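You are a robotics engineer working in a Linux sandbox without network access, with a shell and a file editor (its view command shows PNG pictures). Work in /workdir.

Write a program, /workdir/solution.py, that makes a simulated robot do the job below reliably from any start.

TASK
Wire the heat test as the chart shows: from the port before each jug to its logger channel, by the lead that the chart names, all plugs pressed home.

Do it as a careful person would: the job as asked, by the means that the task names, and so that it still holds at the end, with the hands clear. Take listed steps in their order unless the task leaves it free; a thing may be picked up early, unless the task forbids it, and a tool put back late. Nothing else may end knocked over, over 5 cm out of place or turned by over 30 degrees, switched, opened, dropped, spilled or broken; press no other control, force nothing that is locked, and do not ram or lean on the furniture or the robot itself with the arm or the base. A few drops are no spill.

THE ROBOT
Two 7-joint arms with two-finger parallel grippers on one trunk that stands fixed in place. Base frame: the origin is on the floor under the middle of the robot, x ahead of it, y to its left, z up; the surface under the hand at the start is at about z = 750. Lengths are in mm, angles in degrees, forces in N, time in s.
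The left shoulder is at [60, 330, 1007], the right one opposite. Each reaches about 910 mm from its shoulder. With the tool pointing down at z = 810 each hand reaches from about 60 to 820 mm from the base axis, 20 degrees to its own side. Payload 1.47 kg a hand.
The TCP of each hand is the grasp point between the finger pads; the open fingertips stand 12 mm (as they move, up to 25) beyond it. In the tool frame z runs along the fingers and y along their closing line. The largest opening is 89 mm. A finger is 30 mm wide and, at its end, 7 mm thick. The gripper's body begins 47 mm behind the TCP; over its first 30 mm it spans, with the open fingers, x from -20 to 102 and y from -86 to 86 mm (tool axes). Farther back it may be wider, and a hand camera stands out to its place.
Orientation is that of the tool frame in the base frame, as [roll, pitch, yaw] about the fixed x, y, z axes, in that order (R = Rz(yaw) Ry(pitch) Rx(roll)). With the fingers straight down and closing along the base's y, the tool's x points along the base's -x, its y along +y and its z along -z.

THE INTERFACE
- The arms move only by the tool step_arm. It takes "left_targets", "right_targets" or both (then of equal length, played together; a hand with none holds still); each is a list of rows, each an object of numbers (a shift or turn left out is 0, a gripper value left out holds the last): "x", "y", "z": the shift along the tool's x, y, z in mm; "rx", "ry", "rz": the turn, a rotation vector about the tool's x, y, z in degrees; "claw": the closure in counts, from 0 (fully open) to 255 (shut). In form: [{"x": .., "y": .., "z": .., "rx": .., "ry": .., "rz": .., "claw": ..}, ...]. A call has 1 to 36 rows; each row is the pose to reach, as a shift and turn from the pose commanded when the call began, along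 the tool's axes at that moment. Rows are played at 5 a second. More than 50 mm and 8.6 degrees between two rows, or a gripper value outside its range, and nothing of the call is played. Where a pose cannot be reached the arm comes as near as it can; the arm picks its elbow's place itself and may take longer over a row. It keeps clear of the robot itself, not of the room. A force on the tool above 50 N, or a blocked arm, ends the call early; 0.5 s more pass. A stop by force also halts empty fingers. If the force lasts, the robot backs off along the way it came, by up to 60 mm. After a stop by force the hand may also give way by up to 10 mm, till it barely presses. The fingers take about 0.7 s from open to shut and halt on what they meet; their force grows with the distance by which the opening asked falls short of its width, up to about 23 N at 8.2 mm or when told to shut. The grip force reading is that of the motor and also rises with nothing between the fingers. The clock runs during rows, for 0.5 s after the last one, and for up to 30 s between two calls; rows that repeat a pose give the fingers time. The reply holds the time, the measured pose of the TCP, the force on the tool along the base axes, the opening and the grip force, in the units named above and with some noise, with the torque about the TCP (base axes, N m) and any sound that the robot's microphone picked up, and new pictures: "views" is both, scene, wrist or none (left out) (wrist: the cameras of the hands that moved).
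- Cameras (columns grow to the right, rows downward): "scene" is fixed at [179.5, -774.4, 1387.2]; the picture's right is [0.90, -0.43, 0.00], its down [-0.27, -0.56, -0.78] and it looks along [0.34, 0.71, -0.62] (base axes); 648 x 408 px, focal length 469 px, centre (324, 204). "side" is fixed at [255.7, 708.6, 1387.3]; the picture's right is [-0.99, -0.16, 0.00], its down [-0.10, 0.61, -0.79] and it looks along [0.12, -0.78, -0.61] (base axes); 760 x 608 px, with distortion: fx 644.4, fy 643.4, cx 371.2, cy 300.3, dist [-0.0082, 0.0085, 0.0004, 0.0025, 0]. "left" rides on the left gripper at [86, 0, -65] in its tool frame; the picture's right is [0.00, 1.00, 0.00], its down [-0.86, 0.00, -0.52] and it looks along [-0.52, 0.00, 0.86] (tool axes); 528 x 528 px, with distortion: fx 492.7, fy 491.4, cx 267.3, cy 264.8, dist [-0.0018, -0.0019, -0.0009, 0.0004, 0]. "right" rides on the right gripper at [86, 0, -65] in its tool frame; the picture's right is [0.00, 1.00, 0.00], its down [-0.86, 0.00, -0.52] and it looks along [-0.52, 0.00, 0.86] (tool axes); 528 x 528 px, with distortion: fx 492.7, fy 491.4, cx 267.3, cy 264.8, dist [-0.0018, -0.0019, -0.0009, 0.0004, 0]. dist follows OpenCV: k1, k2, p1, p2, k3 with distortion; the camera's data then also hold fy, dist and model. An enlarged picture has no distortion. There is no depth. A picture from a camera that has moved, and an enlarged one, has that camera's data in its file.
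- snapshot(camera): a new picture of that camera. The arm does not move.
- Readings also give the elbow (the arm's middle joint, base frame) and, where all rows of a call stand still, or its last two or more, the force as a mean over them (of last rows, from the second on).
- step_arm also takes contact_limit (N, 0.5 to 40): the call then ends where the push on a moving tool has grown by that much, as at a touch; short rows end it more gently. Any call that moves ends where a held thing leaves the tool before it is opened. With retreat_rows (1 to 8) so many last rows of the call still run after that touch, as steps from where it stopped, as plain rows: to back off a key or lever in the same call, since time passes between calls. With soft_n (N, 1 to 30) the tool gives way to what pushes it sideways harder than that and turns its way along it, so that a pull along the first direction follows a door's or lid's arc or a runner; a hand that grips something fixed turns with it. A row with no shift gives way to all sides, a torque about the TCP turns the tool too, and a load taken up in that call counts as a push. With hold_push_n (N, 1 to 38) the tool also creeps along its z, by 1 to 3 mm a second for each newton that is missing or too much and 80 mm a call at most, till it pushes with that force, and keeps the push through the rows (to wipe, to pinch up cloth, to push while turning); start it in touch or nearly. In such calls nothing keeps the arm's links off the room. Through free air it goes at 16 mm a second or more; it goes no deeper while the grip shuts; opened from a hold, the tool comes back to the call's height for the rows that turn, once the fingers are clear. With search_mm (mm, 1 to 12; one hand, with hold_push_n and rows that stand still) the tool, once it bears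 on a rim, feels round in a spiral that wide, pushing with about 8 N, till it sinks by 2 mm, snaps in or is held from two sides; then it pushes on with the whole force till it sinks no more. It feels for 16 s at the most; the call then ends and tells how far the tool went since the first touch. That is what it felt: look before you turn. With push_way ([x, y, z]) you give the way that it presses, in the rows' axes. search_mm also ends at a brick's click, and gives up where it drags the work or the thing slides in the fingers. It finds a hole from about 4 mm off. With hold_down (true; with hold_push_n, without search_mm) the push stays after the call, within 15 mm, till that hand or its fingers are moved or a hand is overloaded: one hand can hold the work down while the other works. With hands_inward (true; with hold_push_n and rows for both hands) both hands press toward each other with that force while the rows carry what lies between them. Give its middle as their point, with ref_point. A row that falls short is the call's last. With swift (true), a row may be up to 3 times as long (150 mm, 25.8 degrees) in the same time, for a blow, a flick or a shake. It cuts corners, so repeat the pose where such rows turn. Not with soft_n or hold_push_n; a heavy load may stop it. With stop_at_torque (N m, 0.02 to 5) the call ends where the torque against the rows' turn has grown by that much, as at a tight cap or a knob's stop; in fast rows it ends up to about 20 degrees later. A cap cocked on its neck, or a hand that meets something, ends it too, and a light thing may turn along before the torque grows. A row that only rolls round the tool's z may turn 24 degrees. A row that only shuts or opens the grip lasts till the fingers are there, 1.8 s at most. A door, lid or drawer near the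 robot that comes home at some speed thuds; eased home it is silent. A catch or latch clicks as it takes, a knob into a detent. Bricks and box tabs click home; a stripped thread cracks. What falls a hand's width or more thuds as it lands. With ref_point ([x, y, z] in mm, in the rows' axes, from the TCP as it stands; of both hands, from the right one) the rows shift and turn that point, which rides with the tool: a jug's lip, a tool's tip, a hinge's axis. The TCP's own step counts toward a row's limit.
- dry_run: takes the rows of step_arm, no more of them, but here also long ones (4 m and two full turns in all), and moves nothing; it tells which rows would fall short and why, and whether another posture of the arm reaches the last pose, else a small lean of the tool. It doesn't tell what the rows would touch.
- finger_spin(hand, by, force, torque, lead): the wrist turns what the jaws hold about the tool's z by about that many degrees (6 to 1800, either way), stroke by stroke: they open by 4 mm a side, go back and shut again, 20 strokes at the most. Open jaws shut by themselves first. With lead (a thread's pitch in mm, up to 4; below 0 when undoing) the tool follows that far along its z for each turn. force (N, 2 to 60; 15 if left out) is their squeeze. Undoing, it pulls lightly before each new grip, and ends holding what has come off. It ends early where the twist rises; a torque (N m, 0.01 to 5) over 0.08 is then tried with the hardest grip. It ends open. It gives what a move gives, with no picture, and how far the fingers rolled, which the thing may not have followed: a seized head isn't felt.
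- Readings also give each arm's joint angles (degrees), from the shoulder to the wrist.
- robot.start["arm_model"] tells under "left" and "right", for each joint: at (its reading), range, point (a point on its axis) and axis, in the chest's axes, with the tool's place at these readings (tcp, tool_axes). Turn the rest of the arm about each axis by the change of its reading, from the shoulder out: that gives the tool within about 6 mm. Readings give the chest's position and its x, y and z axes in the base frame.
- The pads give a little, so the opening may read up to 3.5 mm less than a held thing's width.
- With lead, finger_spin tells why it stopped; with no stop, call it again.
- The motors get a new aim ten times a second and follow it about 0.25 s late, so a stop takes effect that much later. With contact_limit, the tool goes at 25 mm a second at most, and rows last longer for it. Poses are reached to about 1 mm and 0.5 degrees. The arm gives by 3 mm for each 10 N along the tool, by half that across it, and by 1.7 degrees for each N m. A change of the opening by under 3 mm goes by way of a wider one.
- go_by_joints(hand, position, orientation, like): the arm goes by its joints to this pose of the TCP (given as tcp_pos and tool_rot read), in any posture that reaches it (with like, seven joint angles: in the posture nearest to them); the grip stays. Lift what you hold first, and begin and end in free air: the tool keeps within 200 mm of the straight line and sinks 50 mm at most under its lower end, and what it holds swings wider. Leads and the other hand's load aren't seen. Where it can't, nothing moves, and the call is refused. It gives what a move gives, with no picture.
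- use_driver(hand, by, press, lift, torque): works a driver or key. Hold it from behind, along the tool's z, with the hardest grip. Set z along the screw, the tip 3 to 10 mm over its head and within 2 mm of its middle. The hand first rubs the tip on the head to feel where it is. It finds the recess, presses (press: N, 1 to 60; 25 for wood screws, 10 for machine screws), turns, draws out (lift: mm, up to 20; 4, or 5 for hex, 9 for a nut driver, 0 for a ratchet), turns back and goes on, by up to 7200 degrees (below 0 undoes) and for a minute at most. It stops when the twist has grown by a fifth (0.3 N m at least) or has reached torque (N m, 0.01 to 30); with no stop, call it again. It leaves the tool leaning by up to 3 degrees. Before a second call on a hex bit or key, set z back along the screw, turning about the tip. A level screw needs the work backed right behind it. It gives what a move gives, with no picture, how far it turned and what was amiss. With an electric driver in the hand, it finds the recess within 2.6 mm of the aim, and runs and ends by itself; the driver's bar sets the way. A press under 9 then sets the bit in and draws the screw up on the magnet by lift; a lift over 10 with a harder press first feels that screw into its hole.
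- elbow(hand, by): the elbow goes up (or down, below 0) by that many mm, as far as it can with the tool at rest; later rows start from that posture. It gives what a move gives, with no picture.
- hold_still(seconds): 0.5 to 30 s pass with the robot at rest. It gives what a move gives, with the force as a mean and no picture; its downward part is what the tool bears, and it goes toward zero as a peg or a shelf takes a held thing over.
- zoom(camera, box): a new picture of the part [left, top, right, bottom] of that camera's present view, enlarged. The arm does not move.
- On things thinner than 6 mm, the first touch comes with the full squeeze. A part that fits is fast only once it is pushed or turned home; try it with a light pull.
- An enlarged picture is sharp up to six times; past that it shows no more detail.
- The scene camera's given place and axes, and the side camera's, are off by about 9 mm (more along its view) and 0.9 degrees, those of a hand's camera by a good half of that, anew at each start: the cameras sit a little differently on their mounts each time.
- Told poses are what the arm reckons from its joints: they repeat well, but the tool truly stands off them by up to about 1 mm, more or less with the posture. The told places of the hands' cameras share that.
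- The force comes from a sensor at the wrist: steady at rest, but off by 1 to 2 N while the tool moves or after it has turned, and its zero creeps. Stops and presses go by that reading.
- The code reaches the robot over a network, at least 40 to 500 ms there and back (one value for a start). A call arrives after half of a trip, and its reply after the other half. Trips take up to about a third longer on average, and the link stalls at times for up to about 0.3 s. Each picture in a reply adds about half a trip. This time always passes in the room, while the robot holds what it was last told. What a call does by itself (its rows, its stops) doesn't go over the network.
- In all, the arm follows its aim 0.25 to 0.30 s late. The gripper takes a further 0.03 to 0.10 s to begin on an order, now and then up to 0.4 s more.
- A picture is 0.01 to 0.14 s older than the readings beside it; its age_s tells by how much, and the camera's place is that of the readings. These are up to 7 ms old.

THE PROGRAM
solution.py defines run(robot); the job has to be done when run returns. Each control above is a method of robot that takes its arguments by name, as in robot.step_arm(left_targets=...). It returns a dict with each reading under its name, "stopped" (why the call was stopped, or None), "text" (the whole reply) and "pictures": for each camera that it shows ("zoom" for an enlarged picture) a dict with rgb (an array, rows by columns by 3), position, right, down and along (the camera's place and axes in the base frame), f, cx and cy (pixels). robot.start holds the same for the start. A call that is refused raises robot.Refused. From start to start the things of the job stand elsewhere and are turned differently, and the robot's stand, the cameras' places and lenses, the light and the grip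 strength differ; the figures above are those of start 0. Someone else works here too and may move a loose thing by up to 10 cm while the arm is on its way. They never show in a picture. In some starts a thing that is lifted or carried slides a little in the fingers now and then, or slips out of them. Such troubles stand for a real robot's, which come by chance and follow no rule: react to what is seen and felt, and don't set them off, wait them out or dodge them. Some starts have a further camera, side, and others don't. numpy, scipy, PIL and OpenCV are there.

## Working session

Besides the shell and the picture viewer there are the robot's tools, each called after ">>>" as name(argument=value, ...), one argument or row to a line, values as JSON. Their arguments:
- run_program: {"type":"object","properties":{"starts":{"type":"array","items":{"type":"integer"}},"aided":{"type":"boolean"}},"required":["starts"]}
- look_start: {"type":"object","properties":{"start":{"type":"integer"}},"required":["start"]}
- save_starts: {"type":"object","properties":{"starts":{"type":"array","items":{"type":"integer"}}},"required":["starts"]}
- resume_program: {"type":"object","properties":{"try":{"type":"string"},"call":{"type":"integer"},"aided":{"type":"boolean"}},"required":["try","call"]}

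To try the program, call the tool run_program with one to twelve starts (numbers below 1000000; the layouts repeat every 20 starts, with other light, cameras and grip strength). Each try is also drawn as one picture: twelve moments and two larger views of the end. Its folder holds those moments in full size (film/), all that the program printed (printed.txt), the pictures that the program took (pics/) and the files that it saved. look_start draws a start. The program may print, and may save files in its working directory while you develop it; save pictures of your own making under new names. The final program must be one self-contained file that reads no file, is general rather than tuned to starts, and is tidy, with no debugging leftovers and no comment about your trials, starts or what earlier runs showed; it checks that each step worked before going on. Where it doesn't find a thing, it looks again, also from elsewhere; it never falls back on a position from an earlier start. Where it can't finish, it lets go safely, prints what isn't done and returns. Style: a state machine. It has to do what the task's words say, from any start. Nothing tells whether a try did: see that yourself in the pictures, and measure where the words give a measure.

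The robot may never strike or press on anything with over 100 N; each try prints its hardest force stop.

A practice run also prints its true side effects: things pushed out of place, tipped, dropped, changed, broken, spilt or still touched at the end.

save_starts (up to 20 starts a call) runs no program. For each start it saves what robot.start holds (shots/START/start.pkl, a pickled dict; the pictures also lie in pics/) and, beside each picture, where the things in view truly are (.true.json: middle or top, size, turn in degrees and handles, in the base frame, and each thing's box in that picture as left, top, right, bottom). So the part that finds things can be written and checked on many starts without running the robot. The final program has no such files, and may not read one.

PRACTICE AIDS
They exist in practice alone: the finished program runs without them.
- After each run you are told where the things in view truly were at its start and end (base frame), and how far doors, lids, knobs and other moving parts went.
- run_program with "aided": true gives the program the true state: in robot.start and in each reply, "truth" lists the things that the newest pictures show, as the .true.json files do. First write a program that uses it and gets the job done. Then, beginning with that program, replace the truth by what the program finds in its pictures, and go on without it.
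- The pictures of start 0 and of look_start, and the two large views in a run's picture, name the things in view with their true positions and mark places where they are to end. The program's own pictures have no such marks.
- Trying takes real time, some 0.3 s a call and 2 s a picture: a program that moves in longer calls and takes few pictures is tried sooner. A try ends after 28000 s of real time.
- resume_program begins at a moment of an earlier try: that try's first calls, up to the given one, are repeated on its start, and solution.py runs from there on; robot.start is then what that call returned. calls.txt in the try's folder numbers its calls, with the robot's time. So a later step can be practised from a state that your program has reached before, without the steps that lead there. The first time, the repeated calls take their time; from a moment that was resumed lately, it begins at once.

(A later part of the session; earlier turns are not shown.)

```bash
cd /workdir; cat parts/50_rig.py parts/60_plans.py
```

```text
# ---------------------------------------------------------------- moving and looking

CAMERA_IN_TOOL = np.array([86.0, 0.0, -65.0])
CAMERA_LEAN = 31.2
WORK_POSTURE = np.array([-45.0, -30.0, 75.0, 120.0, 10.0, 70.0, 115.0])
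REST_POSTURE = np.array([-45.0, 0.0, 0.0, 100.0, -10.0, 70.0, 80.0])


def camera_pose(target, distance, heading, slant):
    """The tool's pose whose camera looks at target along heading, slant degrees off straight down."""
    axes = turn(Z, heading) @ turn(Y, CAMERA_LEAN - slant) @ TOOL_DOWN
    along = turn(Z, heading) @ turn(Y, -slant) @ -Z
    return Pose(np.asarray(target) - distance * along - axes @ CAMERA_IN_TOOL, axes)


def closure(opening):
    """The gripper's counts for an opening."""
    return int(round(np.interp(opening, [0, 16.1, 32.9, 54.1, 88.8], [255, 210, 160, 100, 0])))


class ArmModel:
    """An arm's kinematics, to choose postures with room in all joints."""

    def __init__(self, start, hand):
        model, chest = start["arm_model"][hand], np.array(start["chest position"])
        self.side = SIDE[hand]
        self.zero, self.limits = np.array(model["at"]), np.array(model["range"])
        self.points, self.axes = np.array(model["point"]) + chest, unit(model["axis"])
        self.tool = Pose(np.array(model["tcp"]) + chest,
                         Rotation.from_matrix(np.array(model["tool_axes"]).T).as_matrix())

    def forward(self, joints):
        """For rows of joint angles: tool places, tool axes, and the joints' points and axes."""
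        spin, shift = np.tile(np.eye(3), (len(joints), 1, 1)), np.zeros((len(joints), 3))
        points, axes = [], []
        for point, axis, angles in zip(self.points, self.axes, (joints - self.zero).T):
            points.append(spin @ point + shift)
            axes.append(spin @ axis)
            spin = spin @ turn(angles[:, None] * axis, 1)
            shift = points[-1] - spin @ point
        return spin @ self.tool.place + shift, spin @ self.tool.axes, np.stack(points, 1), np.stack(axes, 1)

    def solve(self, pose, joints, rounds=40, margin=10):
        """Bring rows of joint angles to a pose; also tells which of them got there."""
        for _ in range(rounds):
            place, axes, points, hinges = self.forward(joints)
            error = np.c_[(pose.place - place) / 300,
                          Rotation.from_matrix(pose.axes @ axes.transpose(0, 2, 1)).as_rotvec()]
            effect = np.concatenate([np.cross(hinges, place[:, None] - points) / 300, hinges], 2)
            normal = effect.transpose(0, 2, 1) @ effect + 1e-3 * np.eye(6)
            step = (effect @ np.linalg.solve(normal, error[..., None]))[..., 0]
            step /= np.maximum(1, abs(step).max(1) / 0.4)[:, None]
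            joints = np.clip(joints + np.degrees(step), self.limits[:, 0] + margin, self.limits[:, 1] - margin)
        return joints, np.linalg.norm(error, axis=1) < 0.01

    def posture(self, pose, like=WORK_POSTURE):
        """Joint angles near like for a pose, elbow up and on its own side, or None."""
        seeds = like + np.random.default_rng(0).normal(0, 35, (60, 7))
        joints, reached = self.solve(pose, seeds)
        elbows = self.forward(joints)[2][:, 3]
        joints = joints[reached & (elbows[:, 2] > 1050) & (elbows[:, 1] * self.side > 50)]
        if len(joints) == 0:
            return None
        room = np.minimum(joints - self.limits[:, 0], self.limits[:, 1] - joints)
        strain = ((joints - like) ** 2 + 10 * np.maximum(40 - room, 0) ** 2).sum(1)
        return joints[strain.argmin()]


class Rig:
    """The robot's calls in terms of base-frame poses; keeps the newest readings and sounds."""

    def __init__(self, robot):
        self.robot, self.reading = robot, robot.start
        self.mounts = {hand: np.zeros(6) for hand in SIDE}
        self.arms = {hand: ArmModel(robot.start, hand) for hand in SIDE}
        self.sounds = Counter()
        self.tool_in_camera = {}
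        for hand in SIDE:
            camera, tool = told_camera(robot.start["pictures"][hand]), self.pose(hand)
            self.tool_in_camera[hand] = Pose(camera.from_base(tool.place), camera.axes.T @ tool.axes)

    def view(self, hand, picture):
        camera, tool = told_camera(picture), self.tool_in_camera[hand]
        tool = Pose(camera.to_base(tool.place), camera.axes @ tool.axes)
        return View(picture, hand, self.mounts[hand], tool, self.width(hand))

    def start_view(self, hand):
        return self.view(hand, self.robot.start["pictures"][hand])

    def act(self, control, **arguments):
        """Call one of the robot's controls that move; tells whether it ran to its end."""
        try:
            self.reading = control(**arguments)
        except self.robot.Refused:
            return False
        for line in self.reading["text"].splitlines():
            if line.startswith("heard:"):
                self.sounds.update(word.strip() for word in line[6:].split(","))
        return not self.reading["stopped"]

    def pose(self, hand):
        axes = Rotation.from_euler("xyz", self.reading[f"{hand}_tool_rot"], degrees=True).as_matrix()
        return Pose(np.array(self.reading[f"{hand}_tcp_pos"], float), axes)

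    def force(self, hand):
        return np.array(self.reading[f"{hand}_contact_force"], float)

    def width(self, hand):
        return self.reading[f"{hand}_width"]

    def play(self, hand, rows, **options):
        return self.act(self.robot.step_arm, **{f"{hand}_targets": rows}, **options)

    def move(self, hand, *goals, step=40.0, opening=None, settle=0, **options):
        """Go along straight lines through these poses; tells whether the last was reached."""
        path = [self.pose(hand)]
        for goal in goals:
            path += path[-1].steps_to(goal, step, 7.5)
        path = path[1:] + path[-1:] * settle
        for first in range(0, len(path), 22):
            here = self.pose(hand)
            if not here.near(path[first], 49, 8.5):
                return False
            rows = [here.row_to(pose) for pose in path[first:first + 22]]
            if opening is not None:
                rows[0]["claw"] = closure(opening)
            if not self.play(hand, rows, **options):
                return False
        return self.pose(hand).near(goals[-1], 6, 3)

    def can_move(self, hand, *goals):
        path = [self.pose(hand)]
        for goal in goals:
            path += path[-1].steps_to(goal, 100, 15)
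        try:
            reply = self.robot.dry_run(**{f"{hand}_targets": [path[0].row_to(pose) for pose in path[1:]]})
        except self.robot.Refused:
            return False
        return "every row is in reach" in reply["text"]

    def swing(self, hand, goal, like=WORK_POSTURE):
        """Go to a pose by the joints, into a roomy posture near like."""
        posture = self.arms[hand].posture(goal, like)
        if posture is None:
            return False
        angles = Rotation.from_matrix(goal.axes).as_euler("xyz", degrees=True)
        return self.act(self.robot.go_by_joints, hand=hand, position=goal.place.tolist(),
                        orientation=angles.tolist(), like=posture.tolist()) and self.pose(hand).near(goal, 6, 3)

    def travel(self, hand, goal, **options):
        """Go to a pose through free air: in a straight line if the joints allow, else by the joints."""
        return (self.can_move(hand, goal) or self.swing(hand, goal)) and self.move(hand, goal, **options)

    def nudge(self, hand, shift):
        """Shift the commanded pose, keeping any push that it exerts; gives the force at rest after it."""
        rows = [dict(zip("xyz", (part * shift @ self.pose(hand).axes).tolist())) for part in (0.5, 1, 1, 1)]
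        self.play(hand, rows)
        return self.force(hand)

    def grip(self, hand, opening):
        self.play(hand, [{"claw": closure(opening)}])

    def look(self, hand):
        return self.view(hand, self.robot.snapshot(camera=hand)["pictures"][hand])

    def zoom(self, hand):
        """The middle third of this hand's view, enlarged."""
        height, width = self.robot.start["pictures"][hand]["rgb"].shape[:2]
        box = [width // 3, height // 3, 2 * width // 3, 2 * height // 3]
        return self.view(hand, self.robot.zoom(camera=hand, box=box)["pictures"]["zoom"])


# ---------------------------------------------------------------- grasps and free space

OPEN, AJAR, SNUG = 88.8, 23.0, 19.0
FINGERTIP = np.array([0.0, 0.0, 25.0])

# Solids are boxes (low corner, high corner) grown by a radius. These stand fixed in the board's frame.
FIXTURES = ([((-2000, -2000, -100), (2000, 2000, 0), 0), ((-55, -335, 0), (160, 335, 9), 0),
             ((-44, -93, 0), (50, 93, 55), 0)]
            + [((-44, y - 21, 0), (-12, y + 21, z), 0) for _, y, z in PORTS]
            + [((75, y, 0), (75, y, 185), 54) for _, y, _ in PORTS])


def box_points(low, high, step):
    spans = [np.linspace(a, b, int(np.ceil(abs(b - a) / step)) + 1) for a, b in zip(low, high)]
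    return np.stack(np.meshgrid(*spans), -1).reshape(-1, 3)


def hand_points(opening):
    """Points that fill the fingers, knuckles, palm, camera and wrist, in the tool's frame."""
    pad = opening / 2
    half = np.vstack([box_points((-15, pad, 5), (15, pad + 7.5, 25), 4),
                      box_points((-15, pad, -20), (15, pad + 13, 5), 7),
                      box_points((-18, pad, -50), (18, pad + 42, -22), 12),
                      box_points((-22, 0, -130), (32, 60, -47), 20),
                      box_points((-62, 0, -128), (-30, 30, -86), 20),
                      box_points((78, 0, -98), (110, 22, -62), 16),
                      box_points((-45, 0, -280), (45, 45, -130), 30)])
    return np.vstack([half, half * [1, -1, 1]])


class Space:
    """What the hand has to keep clear of: the fixtures and these plugs."""

    def __init__(self, board, plugs):
        beads = [(a, BODY_RADIUS) for a in np.arange(-28, 0, 4)] + [(a, PIN_RADIUS) for a in np.arange(-39, 30, 3)]
        solids = FIXTURES + [(*[board.from_base(plug.at(along))] * 2, radius)
                             for plug in plugs for along, radius in beads]
        self.board = board
        self.low, self.high, self.radius = (np.array(column, np.float32) for column in zip(*solids))

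    def room(self, pose, opening):
        """The hand's least distance from the solids, below zero where it is inside one."""
        points = self.board.from_base(pose.to_base(hand_points(opening))).astype(np.float32)[:, None]
        gaps = np.maximum(self.low - points, points - self.high)
        return (np.linalg.norm(np.maximum(gaps, 0), axis=2) + np.minimum(gaps.max(2), 0) - self.radius).min()

    def admits(self, poses, opening):
        """Whether the hand stays clear on straight lines from the first of these poses through the others."""
        return all(self.room(pose, opening) > 0
                   for here, goal in itertools.pairwise(poses) for pose in here.steps_to(goal, 20, 6))


@dataclass(frozen=True)
class Grasp:
    """A way to pinch a plug. With the default place, lean and facing it can go into a socket."""
    along: float = -15.5  # where on the plug's axis the fingertips' middle is
    lean: float = 45.0    # of the hand, away from its camera
    facing: int = 1       # 1 with the camera toward the pin, -1 toward the cable
    roll: float = 0.0     # round the plug's axis
    spare: float = 8.0    # between the open fingers and the plug

    @property
    def inserts(self):
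        return (self.along, self.lean, self.facing) == (Grasp.along, Grasp.lean, Grasp.facing)

    @property
    def width(self):
        return 2 * (BODY_RADIUS if self.along < 0 else PIN_RADIUS)

    @property
    def opening(self):
        return self.width + self.spare

    def up(self, plug):
        """The side from which the fingers come: the top, or the front of a plug that hangs."""
        side = Z if abs(plug.way[2]) < 0.8 else -X
        return turn(plug.way, self.roll) @ unit(side - (side @ plug.way) * plug.way)

    def pose(self, plug, height=0.0):
        """The tool's pose, so far short of where the fingers reach the underside of the plug's body."""
        way, up = self.facing * plug.way, self.up(plug)
        axes = np.c_[way, np.cross(way, up), -up] @ turn(Y, self.lean)
        tip = plug.at(self.along) + (15 * abs(np.sin(np.radians(self.lean))) - BODY_RADIUS + height) * up
        return Pose(tip - axes @ FINGERTIP, axes)

    def held(self, colour):
        """A plug held just so, in the tool's frame."""
        plug = Plug(colour, np.zeros(3), X)
        return plug.within(self.pose(plug))


# The grasps to choose from, the best first. Those that cannot insert serve to lay a plug out afresh.
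GRASPS = ([Grasp(roll=roll, spare=spare) for roll in (0, 12, -12, 35, -35) for spare in (8, 4.5)]
          + [Grasp(along, lean, facing, roll, spare) for roll, spare in ((0, 6), (0, 3), (12, 5), (-12, 5))
             for along, lean, facing in itertools.product((-15, 17, 27, -25), (0, 25, 45, -25, -45), (1, -1))])


def holding_pose(held, tip, way, side):
    """The tool's pose that gives the held plug this tip and way, with the hand on this side of it."""
    normal = unit(np.cross(Y, held.way))
    normal *= -np.sign(normal[2])
    axes = np.c_[way, side, np.cross(way, side)] @ np.c_[held.way, normal, np.cross(held.way, normal)].T
    return Pose(tip - axes @ held.at(PIN_LENGTH), axes)
```

```bash
cd /workdir; sed -n 1,420p parts/70_job.py
```

```text
# ---------------------------------------------------------------- the job

# Where a hand's camera looks: target in the board's frame (y toward the hand's own side), distance,
# heading (toward the other side) and slant.
BOARD_LOOKS = [((0, 40, 55), 330, 30, 58), ((0, 60, 55), 300, 40, 25), ((0, 100, 55), 330, 85, 25)]
CHART_LOOKS = [((350, 0, 170), 720, 16, 68), ((350, 0, 190), 700, 6, 58), ((350, 0, 190), 760, 24, 58)]
PLUG_LOOKS = [((-160, 280, 0), 400, 90, 0), ((-160, 410, 0), 420, 90, -12), ((-160, 150, 0), 400, 90, 18)]
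STRAY_LOOKS = [((-50, 80, 20), 400, 30, 30), ((-50, 300, 20), 400, 10, 30), ((-110, 200, 20), 440, 60, 45)]
CHECK_LOOK = ((-20, 140, 60), 400, 20, 50)
READY_LOOK = ((-60, 0, 0), 560, 40, 30)

# Where the pin feels for the socket after each look at it, as (ahead, across). Under load the wrist
# gives and the pin skids ahead, so it is set down a little short.
POKES = [[(-1.2, 0)],
         [(-1.2, 0), (-3.6, 0), (1.2, 0)],
         [(-2.4, 1.8), (-2.4, -1.8), (0, 1.8), (0, -1.8), (-6, 0), (3.6, 0)]]
# Places of the open hand at a standing plug, as (ahead, up) from where it would grip one that is home.
# The strokes comb the fingertips past the plug's foot, forth or back.
STAND_OFF, CLEAR_OFF = (-32, 40), (-32, 150)
COMB_STROKES = [[(-4, 10), (-4, -4), (30, -4), (30, 8), (0, 8)], [(0, 12), (32, 12), (32, -4), (-8, -4), (-8, 4)]]
FLUSH = 2.0
PRESS_LIMIT = 27.0
ARM_GIVE = 0.18  # mm for each newton
TRIES_PER_LEAD, REGRIPS_PER_PLUG = 27, 8


class Job:
    """The state machine. Each state does one step, checks it and returns the next state."""

    def __init__(self, robot):
        self.rig = Rig(robot)
        self.hand = None        # the hand at work; the other one is parked
        self.board = None
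        self.views = {}         # what was seen, by subject
        self.wiring = {}        # for each lead's colour: its port and its channel
        self.lanes = {}         # for each lead's colour: its x on the table, in the board's frame
        self.loose = []         # the loose plugs, as last seen
        self.mistaken = []      # what was taken for a plug of the wanted lead, and was none
        self.filled = {}        # for each socket with a plug in it: the hand that put it there
        self.mouths = {}        # and where that hand saw the socket's mouth
        self.pressed = set()    # those whose plugs were heard or felt to go home
        self.seated = set()     # those whose plugs were then seen to sit flush
        self.tries = Counter()
        self.regrips = Counter()  # of the plug in each socket
        self.pinches = Counter()  # since a plug was last lifted, by lead and place on the plug
        # The plug in work: where it is and is to go, and how it is held.
        self.colour = self.plug = self.socket = self.mouth = self.heading = self.grasp = self.held = None

    def run(self):
        state = self.survey
        while state:
            state = state()

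    # ------------------------------------------------------------ helpers

    def park(self, hand):
        pose = camera_pose([370, 640 * SIDE[hand], TABLE_Z], 400, -60 * SIDE[hand], 10)
        return self.rig.swing(hand, pose, REST_POSTURE) or self.rig.travel(hand, pose)

    def rise(self):
        """Bring the working hand up to where it may swing."""
        pose = self.rig.pose(self.hand)
        if pose.place[2] < TABLE_Z + 250:
            self.rig.move(self.hand, pose.shifted((TABLE_Z + 280 - pose.place[2]) * Z), step=25)

    def use(self, hand):
        if self.hand:
            self.rise()
        if self.hand != hand:
            self.park(OTHER[hand])
            self.hand = hand

    def look_pose(self, target, distance, heading, slant):
        target = self.board.to_base(np.multiply(target, [1, SIDE[self.hand], 1]))
        return camera_pose(target, distance, self.board.yaw - heading * SIDE[self.hand], slant)

    def tour(self, hand, looks, opening=OPEN):
        """Put this hand to work and give a view from each of the looks that it reaches."""
        self.use(hand)
        self.rig.swing(hand, self.look_pose(*looks[0]))
        for look in looks:
            if self.rig.travel(hand, self.look_pose(*look), opening=opening, settle=1):
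                yield self.rig.look(hand)

    def space(self, loose=()):
        standing = [Plug(None, self.board.to_base(SOCKETS[k]), -Z) for k in self.filled if k != self.socket]
        return Space(self.board, standing + [plug for plug in loose if plug.colour != self.colour])

    def passable(self, *poses, opening=AJAR):
        return (self.space().admits([self.rig.pose(self.hand), *poses], opening)
                and self.rig.can_move(self.hand, *poses))

    def go(self, *poses, opening):
        return self.passable(*poses, opening=opening) and self.rig.move(self.hand, *poses, opening=opening, settle=1)

    def note_plugs(self, view, heights=(BODY_RADIUS,), tilt=3.0):
        """The loose plugs in this view, the surest first."""
        found = []
        for height, colour in itertools.product(heights, filter(self.open_sockets, self.wiring)):
            spots = self.board.to_base(level_grid(np.arange(-290, 120, 2.0), np.arange(-600, 600, 2.0), height))
            found += find_plugs(view, colour, spots, tilt)
        standing = self.board.to_base(SOCKETS[list(self.filled)] + 15 * Z) - view.place
        found = [plug for plug in distinct(found, -15.0) if plug.score > (0.67 if LEAD_HUES[plug.colour] else 0.82)
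                 and (np.linalg.norm(np.cross(standing, unit(plug.at(-15.0) - view.place)), axis=1) > 12).all()]
        self.loose = ([plug for plug in self.loose if not view.shows(plug.at([-46, 30]))]
                      + [plug for plug in found if plug.score > 0.87])
        return found

    def open_sockets(self, colour):
        """The lead's sockets that are neither done nor given up."""
        return [socket for socket in self.wiring[colour]
                if socket not in self.seated and self.regrips[socket] < REGRIPS_PER_PLUG]

    def levelled(self, plug):
        """The plug laid exactly on the table, or None if it doesn't lie about so."""
        middle, way = self.board.from_base(plug.at(-15.0)), unit(plug.way * [1, 1, 0])
        if middle[2] > BODY_RADIUS + 5 or angle_between(way, plug.way) > 8:
            return None
        return replace(plug, shoulder=self.board.to_base([*middle[:2], BODY_RADIUS]) + 15 * way, way=way)

    def holds(self):
        return -1.5 < self.rig.width(self.hand) - self.grasp.width < 2.5

    def over_socket(self, shift, heading=None):
        """The tool's pose that holds the plug upright, its tip shifted so from the socket's mouth."""
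        side = turn(Z, self.heading if heading is None else heading) @ -X
        return holding_pose(self.held, self.mouth + shift, -Z, side)

    def headings(self):
        """The ways in which the hand can point at the socket, clear of the plugs beside it."""
        space = self.space()
        inward = [32, 42, 24, 15, 52, 5, -10, 65]
        if self.socket >= len(CHANNELS) and self.hand == "right":
            inward = [-22, -12] + inward  # a jug's probe wire enters its port on the right of the socket
        headings = self.board.yaw - SIDE[self.hand] * np.array(inward)
        return [heading for heading in headings if space.room(self.over_socket(-15 * Z, heading), 18) > 0.5]

    def at_plug(self, *places):
        """The tool's poses at these places (ahead, up) from its grip on a plug that is home."""
        return [self.over_socket(turn(Z, self.heading) @ [ahead, 0, up - PIN_LENGTH]) for ahead, up in places]

    def side_views(self):
        """The socket and the pin over it as the other hand sees them, across this hand's line of sight."""
        other, views = OTHER[self.hand], []
        poses = [camera_pose(self.mouth + 30 * Z, 420, self.heading + across * SIDE[self.hand], 55)
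                 for across in (90, 70, 110)]
        if any(self.rig.swing(other, pose) and self.rig.move(other, pose, settle=1) for pose in poses):
            views.append(self.rig.zoom(other))
        self.park(other)
        return views

    def fit_standing(self, view, colour, socket):
        """The plug as it stands in this socket, and by how much it stands proud."""
        mouth = self.mouths[socket]
        plug = fit_plug([view], Plug(colour, mouth + 3 * Z, -Z), np.diag([0.7, 0.7, 10]), [0.3 * X], pin=False)
        return plug, plug.shoulder[2] - mouth[2]

    # ------------------------------------------------------------ states

    def survey(self):
        """Find the board and calibrate the cameras on it; look at the chart and the leads on the way."""
        self.tries["survey"] += 1
        if self.tries["survey"] > 4:
            return self.finish
        views = self.views.setdefault("board", [self.rig.start_view(hand) for hand in SIDE])
        found = find_board(views)
        # Till the board is found, look from well above, farther ahead each time.
        self.board = found or Board(np.array([380.0 + 70 * self.tries["survey"], 0, TABLE_Z + 120]), 0.0)
        self.views.update(chart=[], leads=[])
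        for hand in SIDE:
            self.views["chart"] += self.tour(hand, CHART_LOOKS[:1])
            views += self.tour(hand, BOARD_LOOKS, SURVEY_OPENING)
            self.views["leads"] += self.tour(hand, PLUG_LOOKS[:1], SURVEY_OPENING)
        views += self.views["leads"]
        fit = found and calibrate(views, found)
        if not fit:
            return self.survey
        self.board, self.rig.mounts = fit
        for view in self.views["chart"]:
            view.remount(self.rig.mounts[view.hand])
        return self.read

    def read(self):
        """Read the chart, from further places if need be, and note where each lead lies."""
        labels, ports = (find(self.views["board"], self.board) for find in (channel_labels, port_colours))
        if not labels or ports is None:
            return self.survey
        views = itertools.chain(self.views["chart"], *(self.tour(hand, CHART_LOOKS[1:]) for hand in SIDE))
        self.wiring = next(filter(None, (read_chart(view, self.board, labels, ports) for view in views)), {})
        for view in self.views["leads"]:
            self.note_plugs(view)
        for colour in self.wiring:
            xs = [self.board.from_base(plug.at(-40.0))[0] for plug in self.loose if plug.colour == colour]
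            self.lanes[colour] = np.mean(xs or PLUG_LOOKS[0][0][0])
        return self.choose if self.wiring else self.survey

    def choose(self):
        """Take the lead nearest the board, which is drawn across no other; one that gives trouble waits."""
        waiting = [colour for colour in filter(self.open_sockets, self.wiring) if self.tries[colour] < TRIES_PER_LEAD]
        if not waiting:
            return self.inspect
        self.colour = max(waiting, key=lambda colour: (-(self.tries[colour] // 9), self.lanes[colour]))
        self.tries[self.colour] += 1
        self.loose = [plug for plug in self.loose if self.open_sockets(plug.colour)]
        self.socket = next((socket for socket in self.open_sockets(self.colour) if socket in self.filled), None)
        return self.find if self.socket is None else self.revisit

    def find(self):
        """Look for a loose plug of the lead, its port's end first: on the table, then all round the board."""
        sockets, port = self.open_sockets(self.colour), self.wiring[self.colour][0]
        port_side = np.sign(SOCKETS[port, 1])
        hands = sorted(SIDE, key=lambda hand: (SIDE[hand] == port_side) != (port in sockets))
        for (looks, *search), hand in itertools.product([(PLUG_LOOKS,), (STRAY_LOOKS, (12, 36, 62), 20)], hands):
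            for view in self.tour(hand, looks):
                for plug in self.note_plugs(view, *search):
                    if plug.colour == self.colour and all(
                            np.linalg.norm(plug.shoulder - place) > 15 for colour, place in self.mistaken
                            if colour == self.colour):
                        self.plug, self.views["plug"] = plug, [view]
                        self.socket = sockets[0 if self.board.from_base(plug.shoulder)[1] * port_side > 0 else -1]
                        return self.close_in
        self.mistaken.clear()
        self.tries[self.colour] += 2
        return self.choose

    def close_in(self):
        """Look at the plug from near and from another side, which tells its height and tilt."""
        views, middle, pose = self.views["plug"], self.plug.at(-15.0), Grasp().pose(self.plug)
        ray = unit(middle - views[0].place)
        beside = [pose.shifted(pose.axes @ [0, y, -100]) for y in (65, -65)
                  if self.plug.way[1] * SIDE[self.hand] > 0.5]
        around = [camera_pose(middle, 300, -heading * SIDE[self.hand], 30) for heading in (85, 45, 0)]
        options = [pose for group in (beside, around) for pose in sorted(
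            group, key=lambda pose: -angle_between(ray, middle - pose.to_base(CAMERA_IN_TOOL)))]
        if not any(self.go(pose, opening=AJAR) for pose in options):
            return self.choose
        views.append(self.rig.look(self.hand))
        across = unit(np.cross(Z, self.plug.way))
        shifts = np.array([2 * across, 2 * np.cross(ray, across), 4 * ray])
        plug = fit_plug(views, self.plug, shifts, [4 * Z, 4 * across])
        for tilt in (0, 40, 80, -40) if plug.score < 0.9 else ():
            way = turn(across, tilt) @ self.plug.way
            wide = fit_plug(views, replace(plug, shoulder=middle + 15 * way, way=way), shifts * [[1], [1], [5]],
                            [10 * np.cross(way, across), 20 * across], stiffness=0.001)
            plug = wide if wide.score > plug.score + 0.03 else plug
        if plug.score < (0.65 if LEAD_HUES[self.colour] else 0.8) or colour_of(views[-1], plug) != self.colour:
            self.mistaken.append((self.colour, self.plug.shoulder))
            return self.choose
        self.plug = self.levelled(plug) or plug
        return self.plan

    def plan(self):
        """Choose a grasp with room to pinch the plug, or at least to drag it, and bring a hand over it."""
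        space, plug = self.space(self.loose), self.plug
        leftward = plug.way[1] + self.board.from_base(plug.shoulder)[1] / 500
        for lowest, grasp in itertools.product((3.5, 11), GRASPS):
            if self.pinches[self.colour, grasp.along] >= 2 or any(
                    space.room(grasp.pose(plug, height), grasp.opening) < 0.1 for height in (lowest, 15, 60)):
                continue
            self.grasp, path = grasp, [grasp.pose(plug, 60), grasp.pose(plug, 22)]
            for hand in sorted(SIDE, key=lambda hand: -SIDE[hand] * leftward):
                if self.rig.arms[hand].posture(grasp.pose(plug)) is None:
                    continue
                if hand != self.hand or not self.rig.pose(hand).near(path[0], 300, 50) or not self.passable(*path):
                    self.use(hand)
                    self.rig.swing(hand, path[0].shifted((TABLE_Z + 320 - path[0].place[2]) * Z - 30 * X))
                if self.go(*path, opening=grasp.opening):
                    return self.aim
        self.tries[self.colour] += 2
        self.pinches.clear()
        return self.choose

    def aim(self):
        """Take a last look from just over the plug."""
        view, up, lying = self.rig.look(self.hand), self.grasp.up(self.plug), self.levelled(self.plug)
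        views, rise = ([view], 0.5) if lying else ([self.views["plug"][-1], view], 3)
        plug = fit_plug(views, self.plug, np.diag([2.5, 2.5, rise]), [3 * up, 2 * rise * np.cross(up, self.plug.way)],
                        stiffness=0.001, tail=False)
        if plug.score < 0.7 or colour_of(view, plug) != self.colour:
            return self.choose
        self.plug = self.levelled(plug) or plug
        return self.pinch

    def pinch(self):
        """Lower the fingers round the plug, narrow them so that no cable gets in, touch down and shut them."""
        rig, hand, grasp, up = self.rig, self.hand, self.grasp, self.grasp.up(self.plug)
        self.pinches[self.colour, grasp.along] += 1
        rig.move(hand, grasp.pose(self.plug, 18), grasp.pose(self.plug, 5.5), step=2, contact_limit=3)
        rig.grip(hand, grasp.width + 1.5)
        rig.move(hand, grasp.pose(self.plug, -2), step=1.5, contact_limit=3)
        if (rig.pose(hand).place - grasp.pose(self.plug).place) @ up > 6:
            return self.drag
        rig.grip(hand, 0)
        if abs(rig.width(hand) - grasp.width) > 1.2:
            return self.back_off
        held = self.plug.within(rig.pose(hand))
        self.held = replace(held, shoulder=held.shoulder * [1, 0, 1], way=unit(held.way * [1, 0, 1]))
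        return self.lift

    def drag(self):
        """The fingers came down on something beside the plug: push it aside between them."""
        pose = self.rig.pose(self.hand).shifted(1.0 * Z)
        across = unit(pose.axes[:, 1] * [1, 1, 0])
        middle = self.board.to_base([PLUG_LOOKS[0][0][0], 0, 0])
        across *= np.sign(across @ ((middle - self.plug.shoulder) * [1, 0.1, 0]))
        self.rig.move(self.hand, pose, pose.shifted(30 * across), step=4, contact_limit=8)
        return self.back_off

    def lift(self):
        """Lift the plug; from on or beside the board, bring it out in front of that."""
        pose, (x, _, z) = self.rig.pose(self.hand), self.board.from_base(self.plug.at(-15.0))
        if x < -65:
            path = [pose.shifted(max(58 - z, 10) * Z - 15 * self.plug.way)]
        else:
            path = [pose.shifted(max(125 - z, 10) * Z + ahead * X) for ahead in (0, -130 - x)]
        self.rig.move(self.hand, *path, step=20)
        if not self.holds():
            return self.back_off
        self.pinches.clear()
        self.tries["looks at the socket"] = 0
        return self.carry if self.grasp.inserts else self.lay_down

    def carry(self):
        """Stand the plug upright in front of its socket and bring it over that."""
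        self.mouth, side = self.board.to_base(SOCKETS[self.socket]), SIDE[self.hand]
        before = turn(Z, self.board.yaw) @ [-102 - SOCKETS[self.socket, 0], 10 * side, 60]
        for self.heading in self.headings():
            path = [self.over_socket(before, self.board.yaw - 60 * side),
                    self.over_socket(45 * Z), self.over_socket(22 * Z)]
            if self.passable(*path, self.over_socket(0 * Z)):
                self.rig.move(self.hand, *path, step=25, settle=1)
                return self.align
        return self.lay_down

    def align(self):
        """See with both hands' cameras how the plug sits in the fingers now, and where the socket is."""
        if not self.holds() or not self.rig.pose(self.hand).near(self.over_socket(22 * Z), 10, 5):
            return self.back_off
        others, view = self.side_views(), self.rig.look(self.hand)
        self.mouth = self.mouth + socket_offset(view, self.mouth)
        for other in others:
            other.place = other.place - socket_offset(other, self.mouth)
        plug, hinge = self.held.out_of(view.tool), view.tool.axes[:, 1]
        normal = np.cross(hinge, plug.way)
        plug = fit_plug([view, *others], plug, [4 * plug.way, hinge, 2 * len(others) * normal],
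                        [normal, 8 * len(others) * hinge], pivot=-22.0, tail=False)
        self.held = plug.within(view.tool)
        turned = angle_between(self.held.way, Grasp().held(self.colour).way)
        fit_to_enter = self.holds() and turned < 13 and colour_of(view, plug) in (self.colour, "white")
        return self.enter if fit_to_enter else self.back_off

    def enter(self):
        """Feel the pin into the socket."""
        rig, hand = self.rig, self.hand
        for offset in POKES[self.tries["looks at the socket"]]:
            shift = turn(Z, self.heading) @ [*offset, 0]
            above, inside = self.over_socket(shift + 5 * Z), self.over_socket(shift - 8 * Z)
            if not rig.move(hand, above, step=5, contact_limit=6):
                break
            rig.move(hand, above.shifted(-3 * Z), inside, step=1.5, contact_limit=11)
            if not self.holds():
                return self.back_off
            if rig.pose(hand).place[2] < inside.place[2] + 2.5:
                self.filled[self.socket], self.mouths[self.socket] = hand, self.mouth
                return self.press
            rig.move(hand, rig.pose(hand).shifted(6 * Z))
        self.tries["looks at the socket"] += 1
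        rig.move(hand, self.over_socket(22 * Z), step=10, settle=1)
        return self.align if self.tries["looks at the socket"] < len(POKES) else self.back_off

    def press(self):
        """Push the plug in by steps, giving way sideways so that it cannot jam, till it snaps home."""
        rig, hand = self.rig, self.hand
        snaps, force = rig.sounds["snap"], rig.force(hand)
        for _ in range(16):
            force = rig.nudge(hand, ARM_GIVE * force * [1, 1, 0] - np.clip(0.3 * (PRESS_LIMIT - force[2]), 0, 4) * Z)
            proud = self.held.out_of(rig.pose(hand)).shoulder[2] - self.mouth[2]
            if rig.sounds["snap"] > snaps or not self.holds() or proud < -8:
                break
        if rig.sounds["snap"] > snaps:
            force = rig.nudge(hand, ARM_GIVE * force * [1, 1, 0] - 1.5 * Z)
            self.pressed.add(self.socket)
        elif self.regrips[self.socket] and force[2] > 0.7 * PRESS_LIMIT:
            self.pressed.add(self.socket)
        rig.nudge(hand, ARM_GIVE * force)
        return self.release

    def release(self):
        """Let go and draw the hand back the way it points."""
        self.rig.grip(self.hand, SNUG + 2)
        self.rig.move(self.hand, *self.at_plug(STAND_OFF), step=20, settle=1)
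        return self.verify

    def verify(self):
        """See whether the plug sits flush on its socket."""
        self.plug, proud = self.fit_standing(self.rig.look(self.hand), self.colour, self.socket)
        if self.socket in self.pressed and self.plug.score > 0.4 and proud < FLUSH:
            self.seated.add(self.socket)
            return self.withdraw
        worth_another_try = self.socket in self.filled and self.socket in self.open_sockets(self.colour)
        return self.regrip if worth_another_try else self.withdraw

    def withdraw(self):
        """Take the hand up and away from the board."""
        self.rig.move(self.hand, *self.at_plug(CLEAR_OFF), step=20)
        self.rig.travel(self.hand, self.look_pose(*READY_LOOK), opening=OPEN)
        return self.choose

    def revisit(self):
        """Go back to a plug that stands in its socket, but may not be home."""
        self.use(self.filled[self.socket])
        self.held, self.mouth = Grasp().held(self.colour), self.mouths[self.socket]
        self.rig.swing(self.hand, self.look_pose(*READY_LOOK))
        for self.heading in self.headings():
            if self.go(*self.at_plug(CLEAR_OFF, STAND_OFF), opening=SNUG):
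                return self.verify
        return self.choose

    def regrip(self):
        """Take the standing plug afresh. If it is as proud as a cable is thick, comb that out from under it."""
```

```bash
cd /workdir; sed -n 420,503p parts/70_job.py; cat dev/tap.py dev/ed.py dev/t.sh dev/show.py dev/lib.py dev/wb.py; ls runs | tail -30; cat dev/x_drop.py
```

```text
        """Take the standing plug afresh. If it is as proud as a cable is thick, comb that out from under it."""
        rig, hand, count = self.rig, self.hand, self.regrips[self.socket]
        self.regrips[self.socket] += 1
        self.grasp, self.held = Grasp(), Grasp().held(self.colour)
        self.mouth = np.r_[self.plug.shoulder[:2], self.mouths[self.socket][2]]
        proud = max(self.plug.shoulder[2] - self.mouth[2], 0) if self.plug.score > 0.4 else 10
        headings = np.roll(sorted(self.headings(), key=lambda heading: abs(heading - self.board.yaw)), count // 2 * -3)
        strokes = [COMB_STROKES[count % 2], []] if FLUSH < proud < 7 else [[]]
        for stroke, self.heading in itertools.product(strokes, headings):
            path = self.at_plug(STAND_OFF, *stroke, (0, proud))
            if self.passable(*path, opening=SNUG - 1):
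                if rig.move(hand, *path, step=3, opening=SNUG, contact_limit=12):
                    rig.grip(hand, 0)
                break
        if rig.width(hand) < PIN_RADIUS:
            del self.filled[self.socket], self.regrips[self.socket]
            self.pressed.discard(self.socket)
        return self.press if self.holds() else self.release

    def lay_down(self):
        """Lay the plug on a free spot of the table, its pin outward, to take it afresh."""
        rig, hand, (port, channel) = self.rig, self.hand, self.wiring[self.colour]
        side = np.sign(SOCKETS[port, 1]) * (1 if self.socket == port else -1)
        far = np.clip(400 - abs(SOCKETS[port, 1]), 0, 250) if self.socket == channel and port in self.filled else 250
        now = np.cross(Z, rig.pose(hand).axes[:, 1]) * self.grasp.facing
        wanted = turn(Z, self.board.yaw) @ Y * side
        swing = np.degrees(np.arctan2(np.cross(now, wanted)[2], now @ wanted))
        spots = sorted(itertools.product(range(-215, -100, 15), (0, -40, 40)),
                       key=lambda spot: abs(spot[0] - self.lanes[self.colour]) + abs(spot[1]))
        space = self.space(self.loose)
        for part, (x, y) in itertools.product((1, 0.7, 0.4, 0), spots):
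            way = turn(Z, part * swing) @ unit(now)
            pose = holding_pose(self.held, self.board.to_base([x, side * (far + y), BODY_RADIUS]) + 45 * way, way, Z)
            path = [pose.shifted(70 * Z), pose.shifted(25 * Z)]
            room = min(space.room(pose.shifted(8 * Z + 20 * way), 30), space.room(pose.shifted(8 * Z), 10))
            if room > 3 and self.passable(*path):
                if rig.move(hand, *path, step=25):
                    rig.move(hand, pose.shifted(-8 * Z), step=3, contact_limit=3)
                break
        rig.grip(hand, self.grasp.opening)
        return self.choose

    def back_off(self):
        """After a step that failed: lay down what is still held, else open the fingers; then begin afresh."""
        if not self.holds() or self.rig.pose(self.hand).place[2] < TABLE_Z + 50:
            self.rig.grip(self.hand, max(self.grasp.opening, self.rig.width(self.hand) + 5))
            return self.choose
        raised = self.rig.pose(self.hand).shifted(35 * Z)
        ahead = min(-120 - self.board.from_base(raised.place)[0], 0)
        self.rig.move(self.hand, raised, raised.shifted(ahead * X), step=20)
        return self.lay_down

    def inspect(self):
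        """Look at all plugs. Go back to any that isn't seen in its place, and to all if one was heard to pop."""
        self.tries["inspect"] += 1
        views = [view for hand in (self.hand, OTHER[self.hand]) for view in self.tour(hand, [CHECK_LOOK])]
        popped = self.rig.sounds.pop("pop", 0)
        doubts = set()
        for colour, sockets in self.wiring.items():
            for socket in self.seated.intersection(sockets):
                mouth = self.board.to_base(SOCKETS[socket])
                fits = [self.fit_standing(view, colour, socket) for view in views
                        if view.shows([mouth, mouth + 40 * Z])]
                seen = any(plug.score > 0.4 and proud < 9 for plug, proud in fits)
                if popped or not seen and self.tries["inspect"] == 1:
                    doubts.add(socket)
        self.seated -= doubts
        self.pressed -= doubts
        return self.choose if doubts else self.finish

    def finish(self):
        """Park the hand and tell what is not done."""
        self.rise()
        self.park(self.hand)
        if not self.wiring:
            print("Not done: the board was not found or the chart not read.")
        for colour, sockets in self.wiring.items():
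            for socket in set(sockets) - self.seated:
                place = f"channel {socket + 1}" if socket < len(CHANNELS) else "its jug's port"
                print(f"Not done: the {colour} lead is not home in {place}.")


def run(robot):
    Job(robot).run()


# ---- development tap: logs every call and keeps the pictures
import pickle as _pickle, time as _time, traceback as _tb
class Tap:
    def __init__(s,robot):
        s._r=robot; s.start=robot.start; s.Refused=robot.Refused; s.log=[]; s.n=0; s.tag=None; s.f=open('trace.txt','w'); s.last=robot.start; s.truth=None; s.job=None
    def __getattr__(s,name):
        fn=getattr(s._r,name)
        def call(**kw):
            s.n+=1
            h=kw.get('hand') or kw.get('camera') or ('left' if 'left_targets' in kw else 'right')
            try: r=fn(**kw)
            except s.Refused as e:
                print(s.n,name,h,'REFUSED',e,file=s.f,flush=True); raise
            opt={k:(len(v) if 'targets' in k else v) for k,v in kw.items() if k not in('hand','camera','position','orientation','like','push_way')}
            if 'left_tcp_pos' in r:
                s.last=r
                print(s.n,name,h,opt,'t',r['time'],r[h+'_tcp_pos'],r[h+'_tool_rot'],'F',r[h+'_contact_force'],'w',r[h+'_width'],'q',[round(a) for a in r[h+'_joint angles']],'e',r[h+'_ft_torque'],[t[:200] for t in r['text'].split('chest axes')[1].split('\n')[1:]] or '',file=s.f,flush=True)
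            else: print(s.n,name,h,opt,r['text'][:200].replace('\n',' '),'pic',len(s.log),file=s.f,flush=True)
            if r.get('pictures'):
                s.truth=r.get('truth')
                pics={k:{**p,'rgb':cv2.imencode('.png',np.ascontiguousarray(p['rgb']))[1]} for k,p in r['pictures'].items()}
                j=s.job; pl=lambda p:p and (p.colour,p.shoulder,p.way,p.score)
                s.log.append(dict(tag=s.tag,n=s.n,hand=h,pictures=pics,truth=r.get('truth'),reading={k:v for k,v in s.last.items() if k not in('pictures','text')},colour=j.colour,socket=j.socket,plug=pl(j.plug),held=pl(j.held),seated=set(j.seated)))
            return r
        return call
def run(robot):
    global fit_plug
    tap=Tap(robot)
    if OLD: tap.start=OLD['start']
    job=tap.job=Job(tap)
    if OLD:
        job.rig.reading=robot.hold_still(seconds=.5); job.board=Board(*OLD['board']); job.rig.mounts=OLD['mounts']
        job.wiring={'yellow':(6,1),'white':(7,4),'orange':(8,0),'purple':(9,3)}; job.lanes=dict(yellow=-230,white=-185,orange=-140,purple=-95)
    np.set_printoptions(precision=1,suppress=True,linewidth=170)
    def true(p):
        T=[(p.at(-5)-t['centre'],t['tilt']) for t in tap.truth or [] if t['name']==p.colour+' plug']
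        return 'err %s tilt %s'%min(T,key=lambda t:np.linalg.norm(t[0])) if T else ''
    fp=fit_plug
    def fit_plug(views,plug,*a,**k):
        p=fp(views,plug,*a,**k)
        if tap.tag not in('read','find') or p.score>.7: print('     fit',p.colour,job.board.from_base(p.shoulder),'head',round(np.degrees(np.arctan2(p.way[1],p.way[0]))),'tilt',round(angle_between(p.way,-Z),1),'s',round(p.score,2),'moved',p.shoulder-plug.shoulder,true(p),file=tap.f)
        return p
    seq=[]; prouds=[]
    def wrap(name):
        fn=getattr(job,name)
        def state(*a):
            tap.tag=name; seq.append(name if name!='find' else '\n'+job.colour); print('==',name,job.colour,job.hand,job.socket,job.grasp if name=='aim' and job.grasp!=Grasp() else '',file=tap.f,flush=True)
            r=fn(*a)
            if name=='align': print('     mouth',job.board.from_base(job.mouth)-SOCKETS[job.socket],'held',job.held.at(-25.),round(np.degrees(np.arctan2(job.held.way[2],job.held.way[0])),1),file=tap.f)
            if name=='verify': prouds.append('%.1f/%.2f'%(job.plug.shoulder[2]-job.mouths[job.socket][2],job.plug.score))
            after(job,tap,name)
            return r
        setattr(job,name,state)
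    names=list(Job.__dict__)
    for n in names[names.index('survey'):names.index('finish')+1]: wrap(n)
    try: main(job,tap)
    except Exception: print(_tb.format_exc())
    finally:
        print(' '.join(seq).replace('close_in plan aim pinch lift carry align enter press release verify withdraw choose','OK').replace('OK \n','OK; '),'| t',tap.last['time'],'calls',tap.n,'pics',len(tap.log),dict(job.rig.sounds),*prouds)
        _pickle.dump((tap.log,dict(board=job.board and (job.board.origin,job.board.yaw),mounts=job.rig.mounts,start=tap.start)),open('log.pkl','wb'))
def after(job,tap,name): pass
OLD=None
def main(job,tap): job.run()
def go_on(state):
    while state: state=state()
def done(job,*sockets):
    for k in sockets: job.filled[k]='left' if k in(0,3,6,7) else 'right'; job.seated.add(k)
def plugs(job,tap,c): return [t['centre'] for t in tap.truth if t['name']==c+' plug']
def edit(p,*pairs):
    s=open(p).read()
    for a,b in pairs:
        if isinstance(a,tuple):
            i=s.index(a[0]); j=s.index(a[1],i); s=s[:i]+b+s[j:]
        else:
            assert s.count(a)==1,(s.count(a),a); s=s.replace(a,b)
    open(p,'w').write(s)
#!/bin/bash
dev/tr.sh runs/$1 400 | sed -E "s/ q \[[^]]*\]//; s/'contact_limit': /c/; s/stopped in row [0-9]+ \((left|right) hand\): //" | cut -c1-${2:-150}
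exec(open('/workdir/dev/lib.py').read())
# show.py cols size run:idx,idx run:idx ...
ims=[]
for a in sys.argv[3:]:
    d,I=a.split(':'); log,ex=loadrun('runs/'+d)
    for i in I.split(','):
        E=[(int(i),log[int(i)])] if i.lstrip('-').isdigit() else [(k,e) for k,e in enumerate(log) if e['tag']==i]
        for k,e in E:
            im=list(e['pictures'].values())[0]['rgb'][:,:,::-1].astype(np.uint8).copy(); cv2.putText(im,f"{d[4:]} {k} {e['tag']} {e.get('colour')}",(4,18),0,.6,(0,0,255),2); ims.append(im)
mont(ims,'v/m.png',int(sys.argv[1]),int(sys.argv[2]))
import glob,pickle,time,sys,json,re,os
exec(''.join(open(f).read() for f in sorted(glob.glob('/workdir/parts/*.py'))))
sys.path.insert(0,'/workdir/dev')
from mont import mont
np.set_printoptions(precision=1,suppress=True,linewidth=170)
def loadrun(d):
    log,extra=pickle.load(open(d+'/log.pkl','rb'))
    st=extra.get('start') or pickle.load(open('/workdir/shots/%s/start.pkl'%re.search(r'start(\d+)',d)[1],'rb'))
    class R: start=st
    rig=Rig(R); rig.mounts=extra.get('mounts') or rig.mounts
    extra['views0']=[rig.view(h,st['pictures'][h]) for h in SIDE if 'rgb' in st['pictures'][h]]; extra['rig']=rig
    for e in log:
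        for k,p in e['pictures'].items():
            p['rgb']=cv2.imdecode(p['rgb'],1)
            h=k if k in SIDE else e['hand']
            if h not in SIDE: continue
            rig.reading=e['reading']; e['view']=rig.view(h,p)
    return log,extra
def draw(view,plugs,im=None,scale=1):
    if im is None: im=cv2.resize(view.rgb[:,:,::-1].astype(np.uint8),None,fx=scale,fy=scale,interpolation=cv2.INTER_CUBIC)
    for p in plugs:
        uv=view.project(p.shoulder+OUTLINE_POINTS[:,:3]@outline_frames(view,p.shoulder[None],p.way[None])[0])
        for u in (uv+.5)*scale-.5: cv2.circle(im,(int(u[0]*16),int(u[1]*16)),16,(255,255,0),-1,cv2.LINE_AA,4)
    return im
exec(open('/workdir/dev/lib.py').read())
import colorsys
D=[]
for d in sorted(sum((glob.glob('runs/'+a+'*') for a in ('010','011','016','018','019','020')),[])):
    log,ex=loadrun(d); board=Board(*ex['board'])
    for h in SIDE:
        px=[]
        for e in log:
            if e['tag']=='survey' and e['hand']==h:
                c,seen=e['view'].colours(board.to_base(level_grid(np.arange(-38,45,4.),np.arange(-85,86,4.),55)))
                if seen.mean()>.7: px.append(np.median(c[seen],0))
        px=np.array(px); ok=px[px.max(1)<250]
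        r=np.median(ok/ok[:,1:2],0) if len(ok) else np.full(3,np.nan)
        print(d[5:],h[0],'%.2f %.2f'%(r[0],r[2]),' '.join('(%d %.2f %.2f)'%(p[1],p[0]/p[1],p[2]/p[1]) for p in px))
016_start1
016_start10
016_start13
016_start16
016_start18
016_start2
016_start4
016_start6
017_start11
017_start13
017_start2
018_start0
018_start3
018_start5
018_start9
019_start17
019_start3
019_start5
020_start20
020_start21
020_start22
020_start24
020_start26
020_start27
020_start28
020_start31
020_start32
020_start34
020_start35
020_start39
import random as _rnd
_R=None; _n=Counter()
def after(job,tap,name):
    global _R
    if _R is None: _R=_rnd.Random(int(tap.start['left_tcp_pos'][0]*10+tap.start['right_tcp_pos'][1]*1000))
    rig,h=job.rig,job.hand
    if name in('lift','carry') and job.holds() and _n['d']<3 and _R.random()<(.1 if name=='lift' else .3):
        _n['d']+=1
        if name=='carry':
            k=_R.random()
            rig.move(h,job.over_socket(45*Z+k*turn(Z,job.board.yaw)@[-70,0,10]))
        print('DROP',name,job.colour,job.socket); print('== DROP',file=tap.f)
        rig.grip(h,26); tap.hold_still(seconds=1); rig.grip(h,0)
```

```bash
cd /workdir; python dev/show.py 4 400 020_start32:0,1,2,3,4,5,6,7,8,9,22,24,33,36,65,111; ls shots | wc -l; ls shots | tr '\n' ' '
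```

```text
20
0 1 10 11 12 13 14 15 16 17 18 19 2 3 4 5 6 7 8 9 
```

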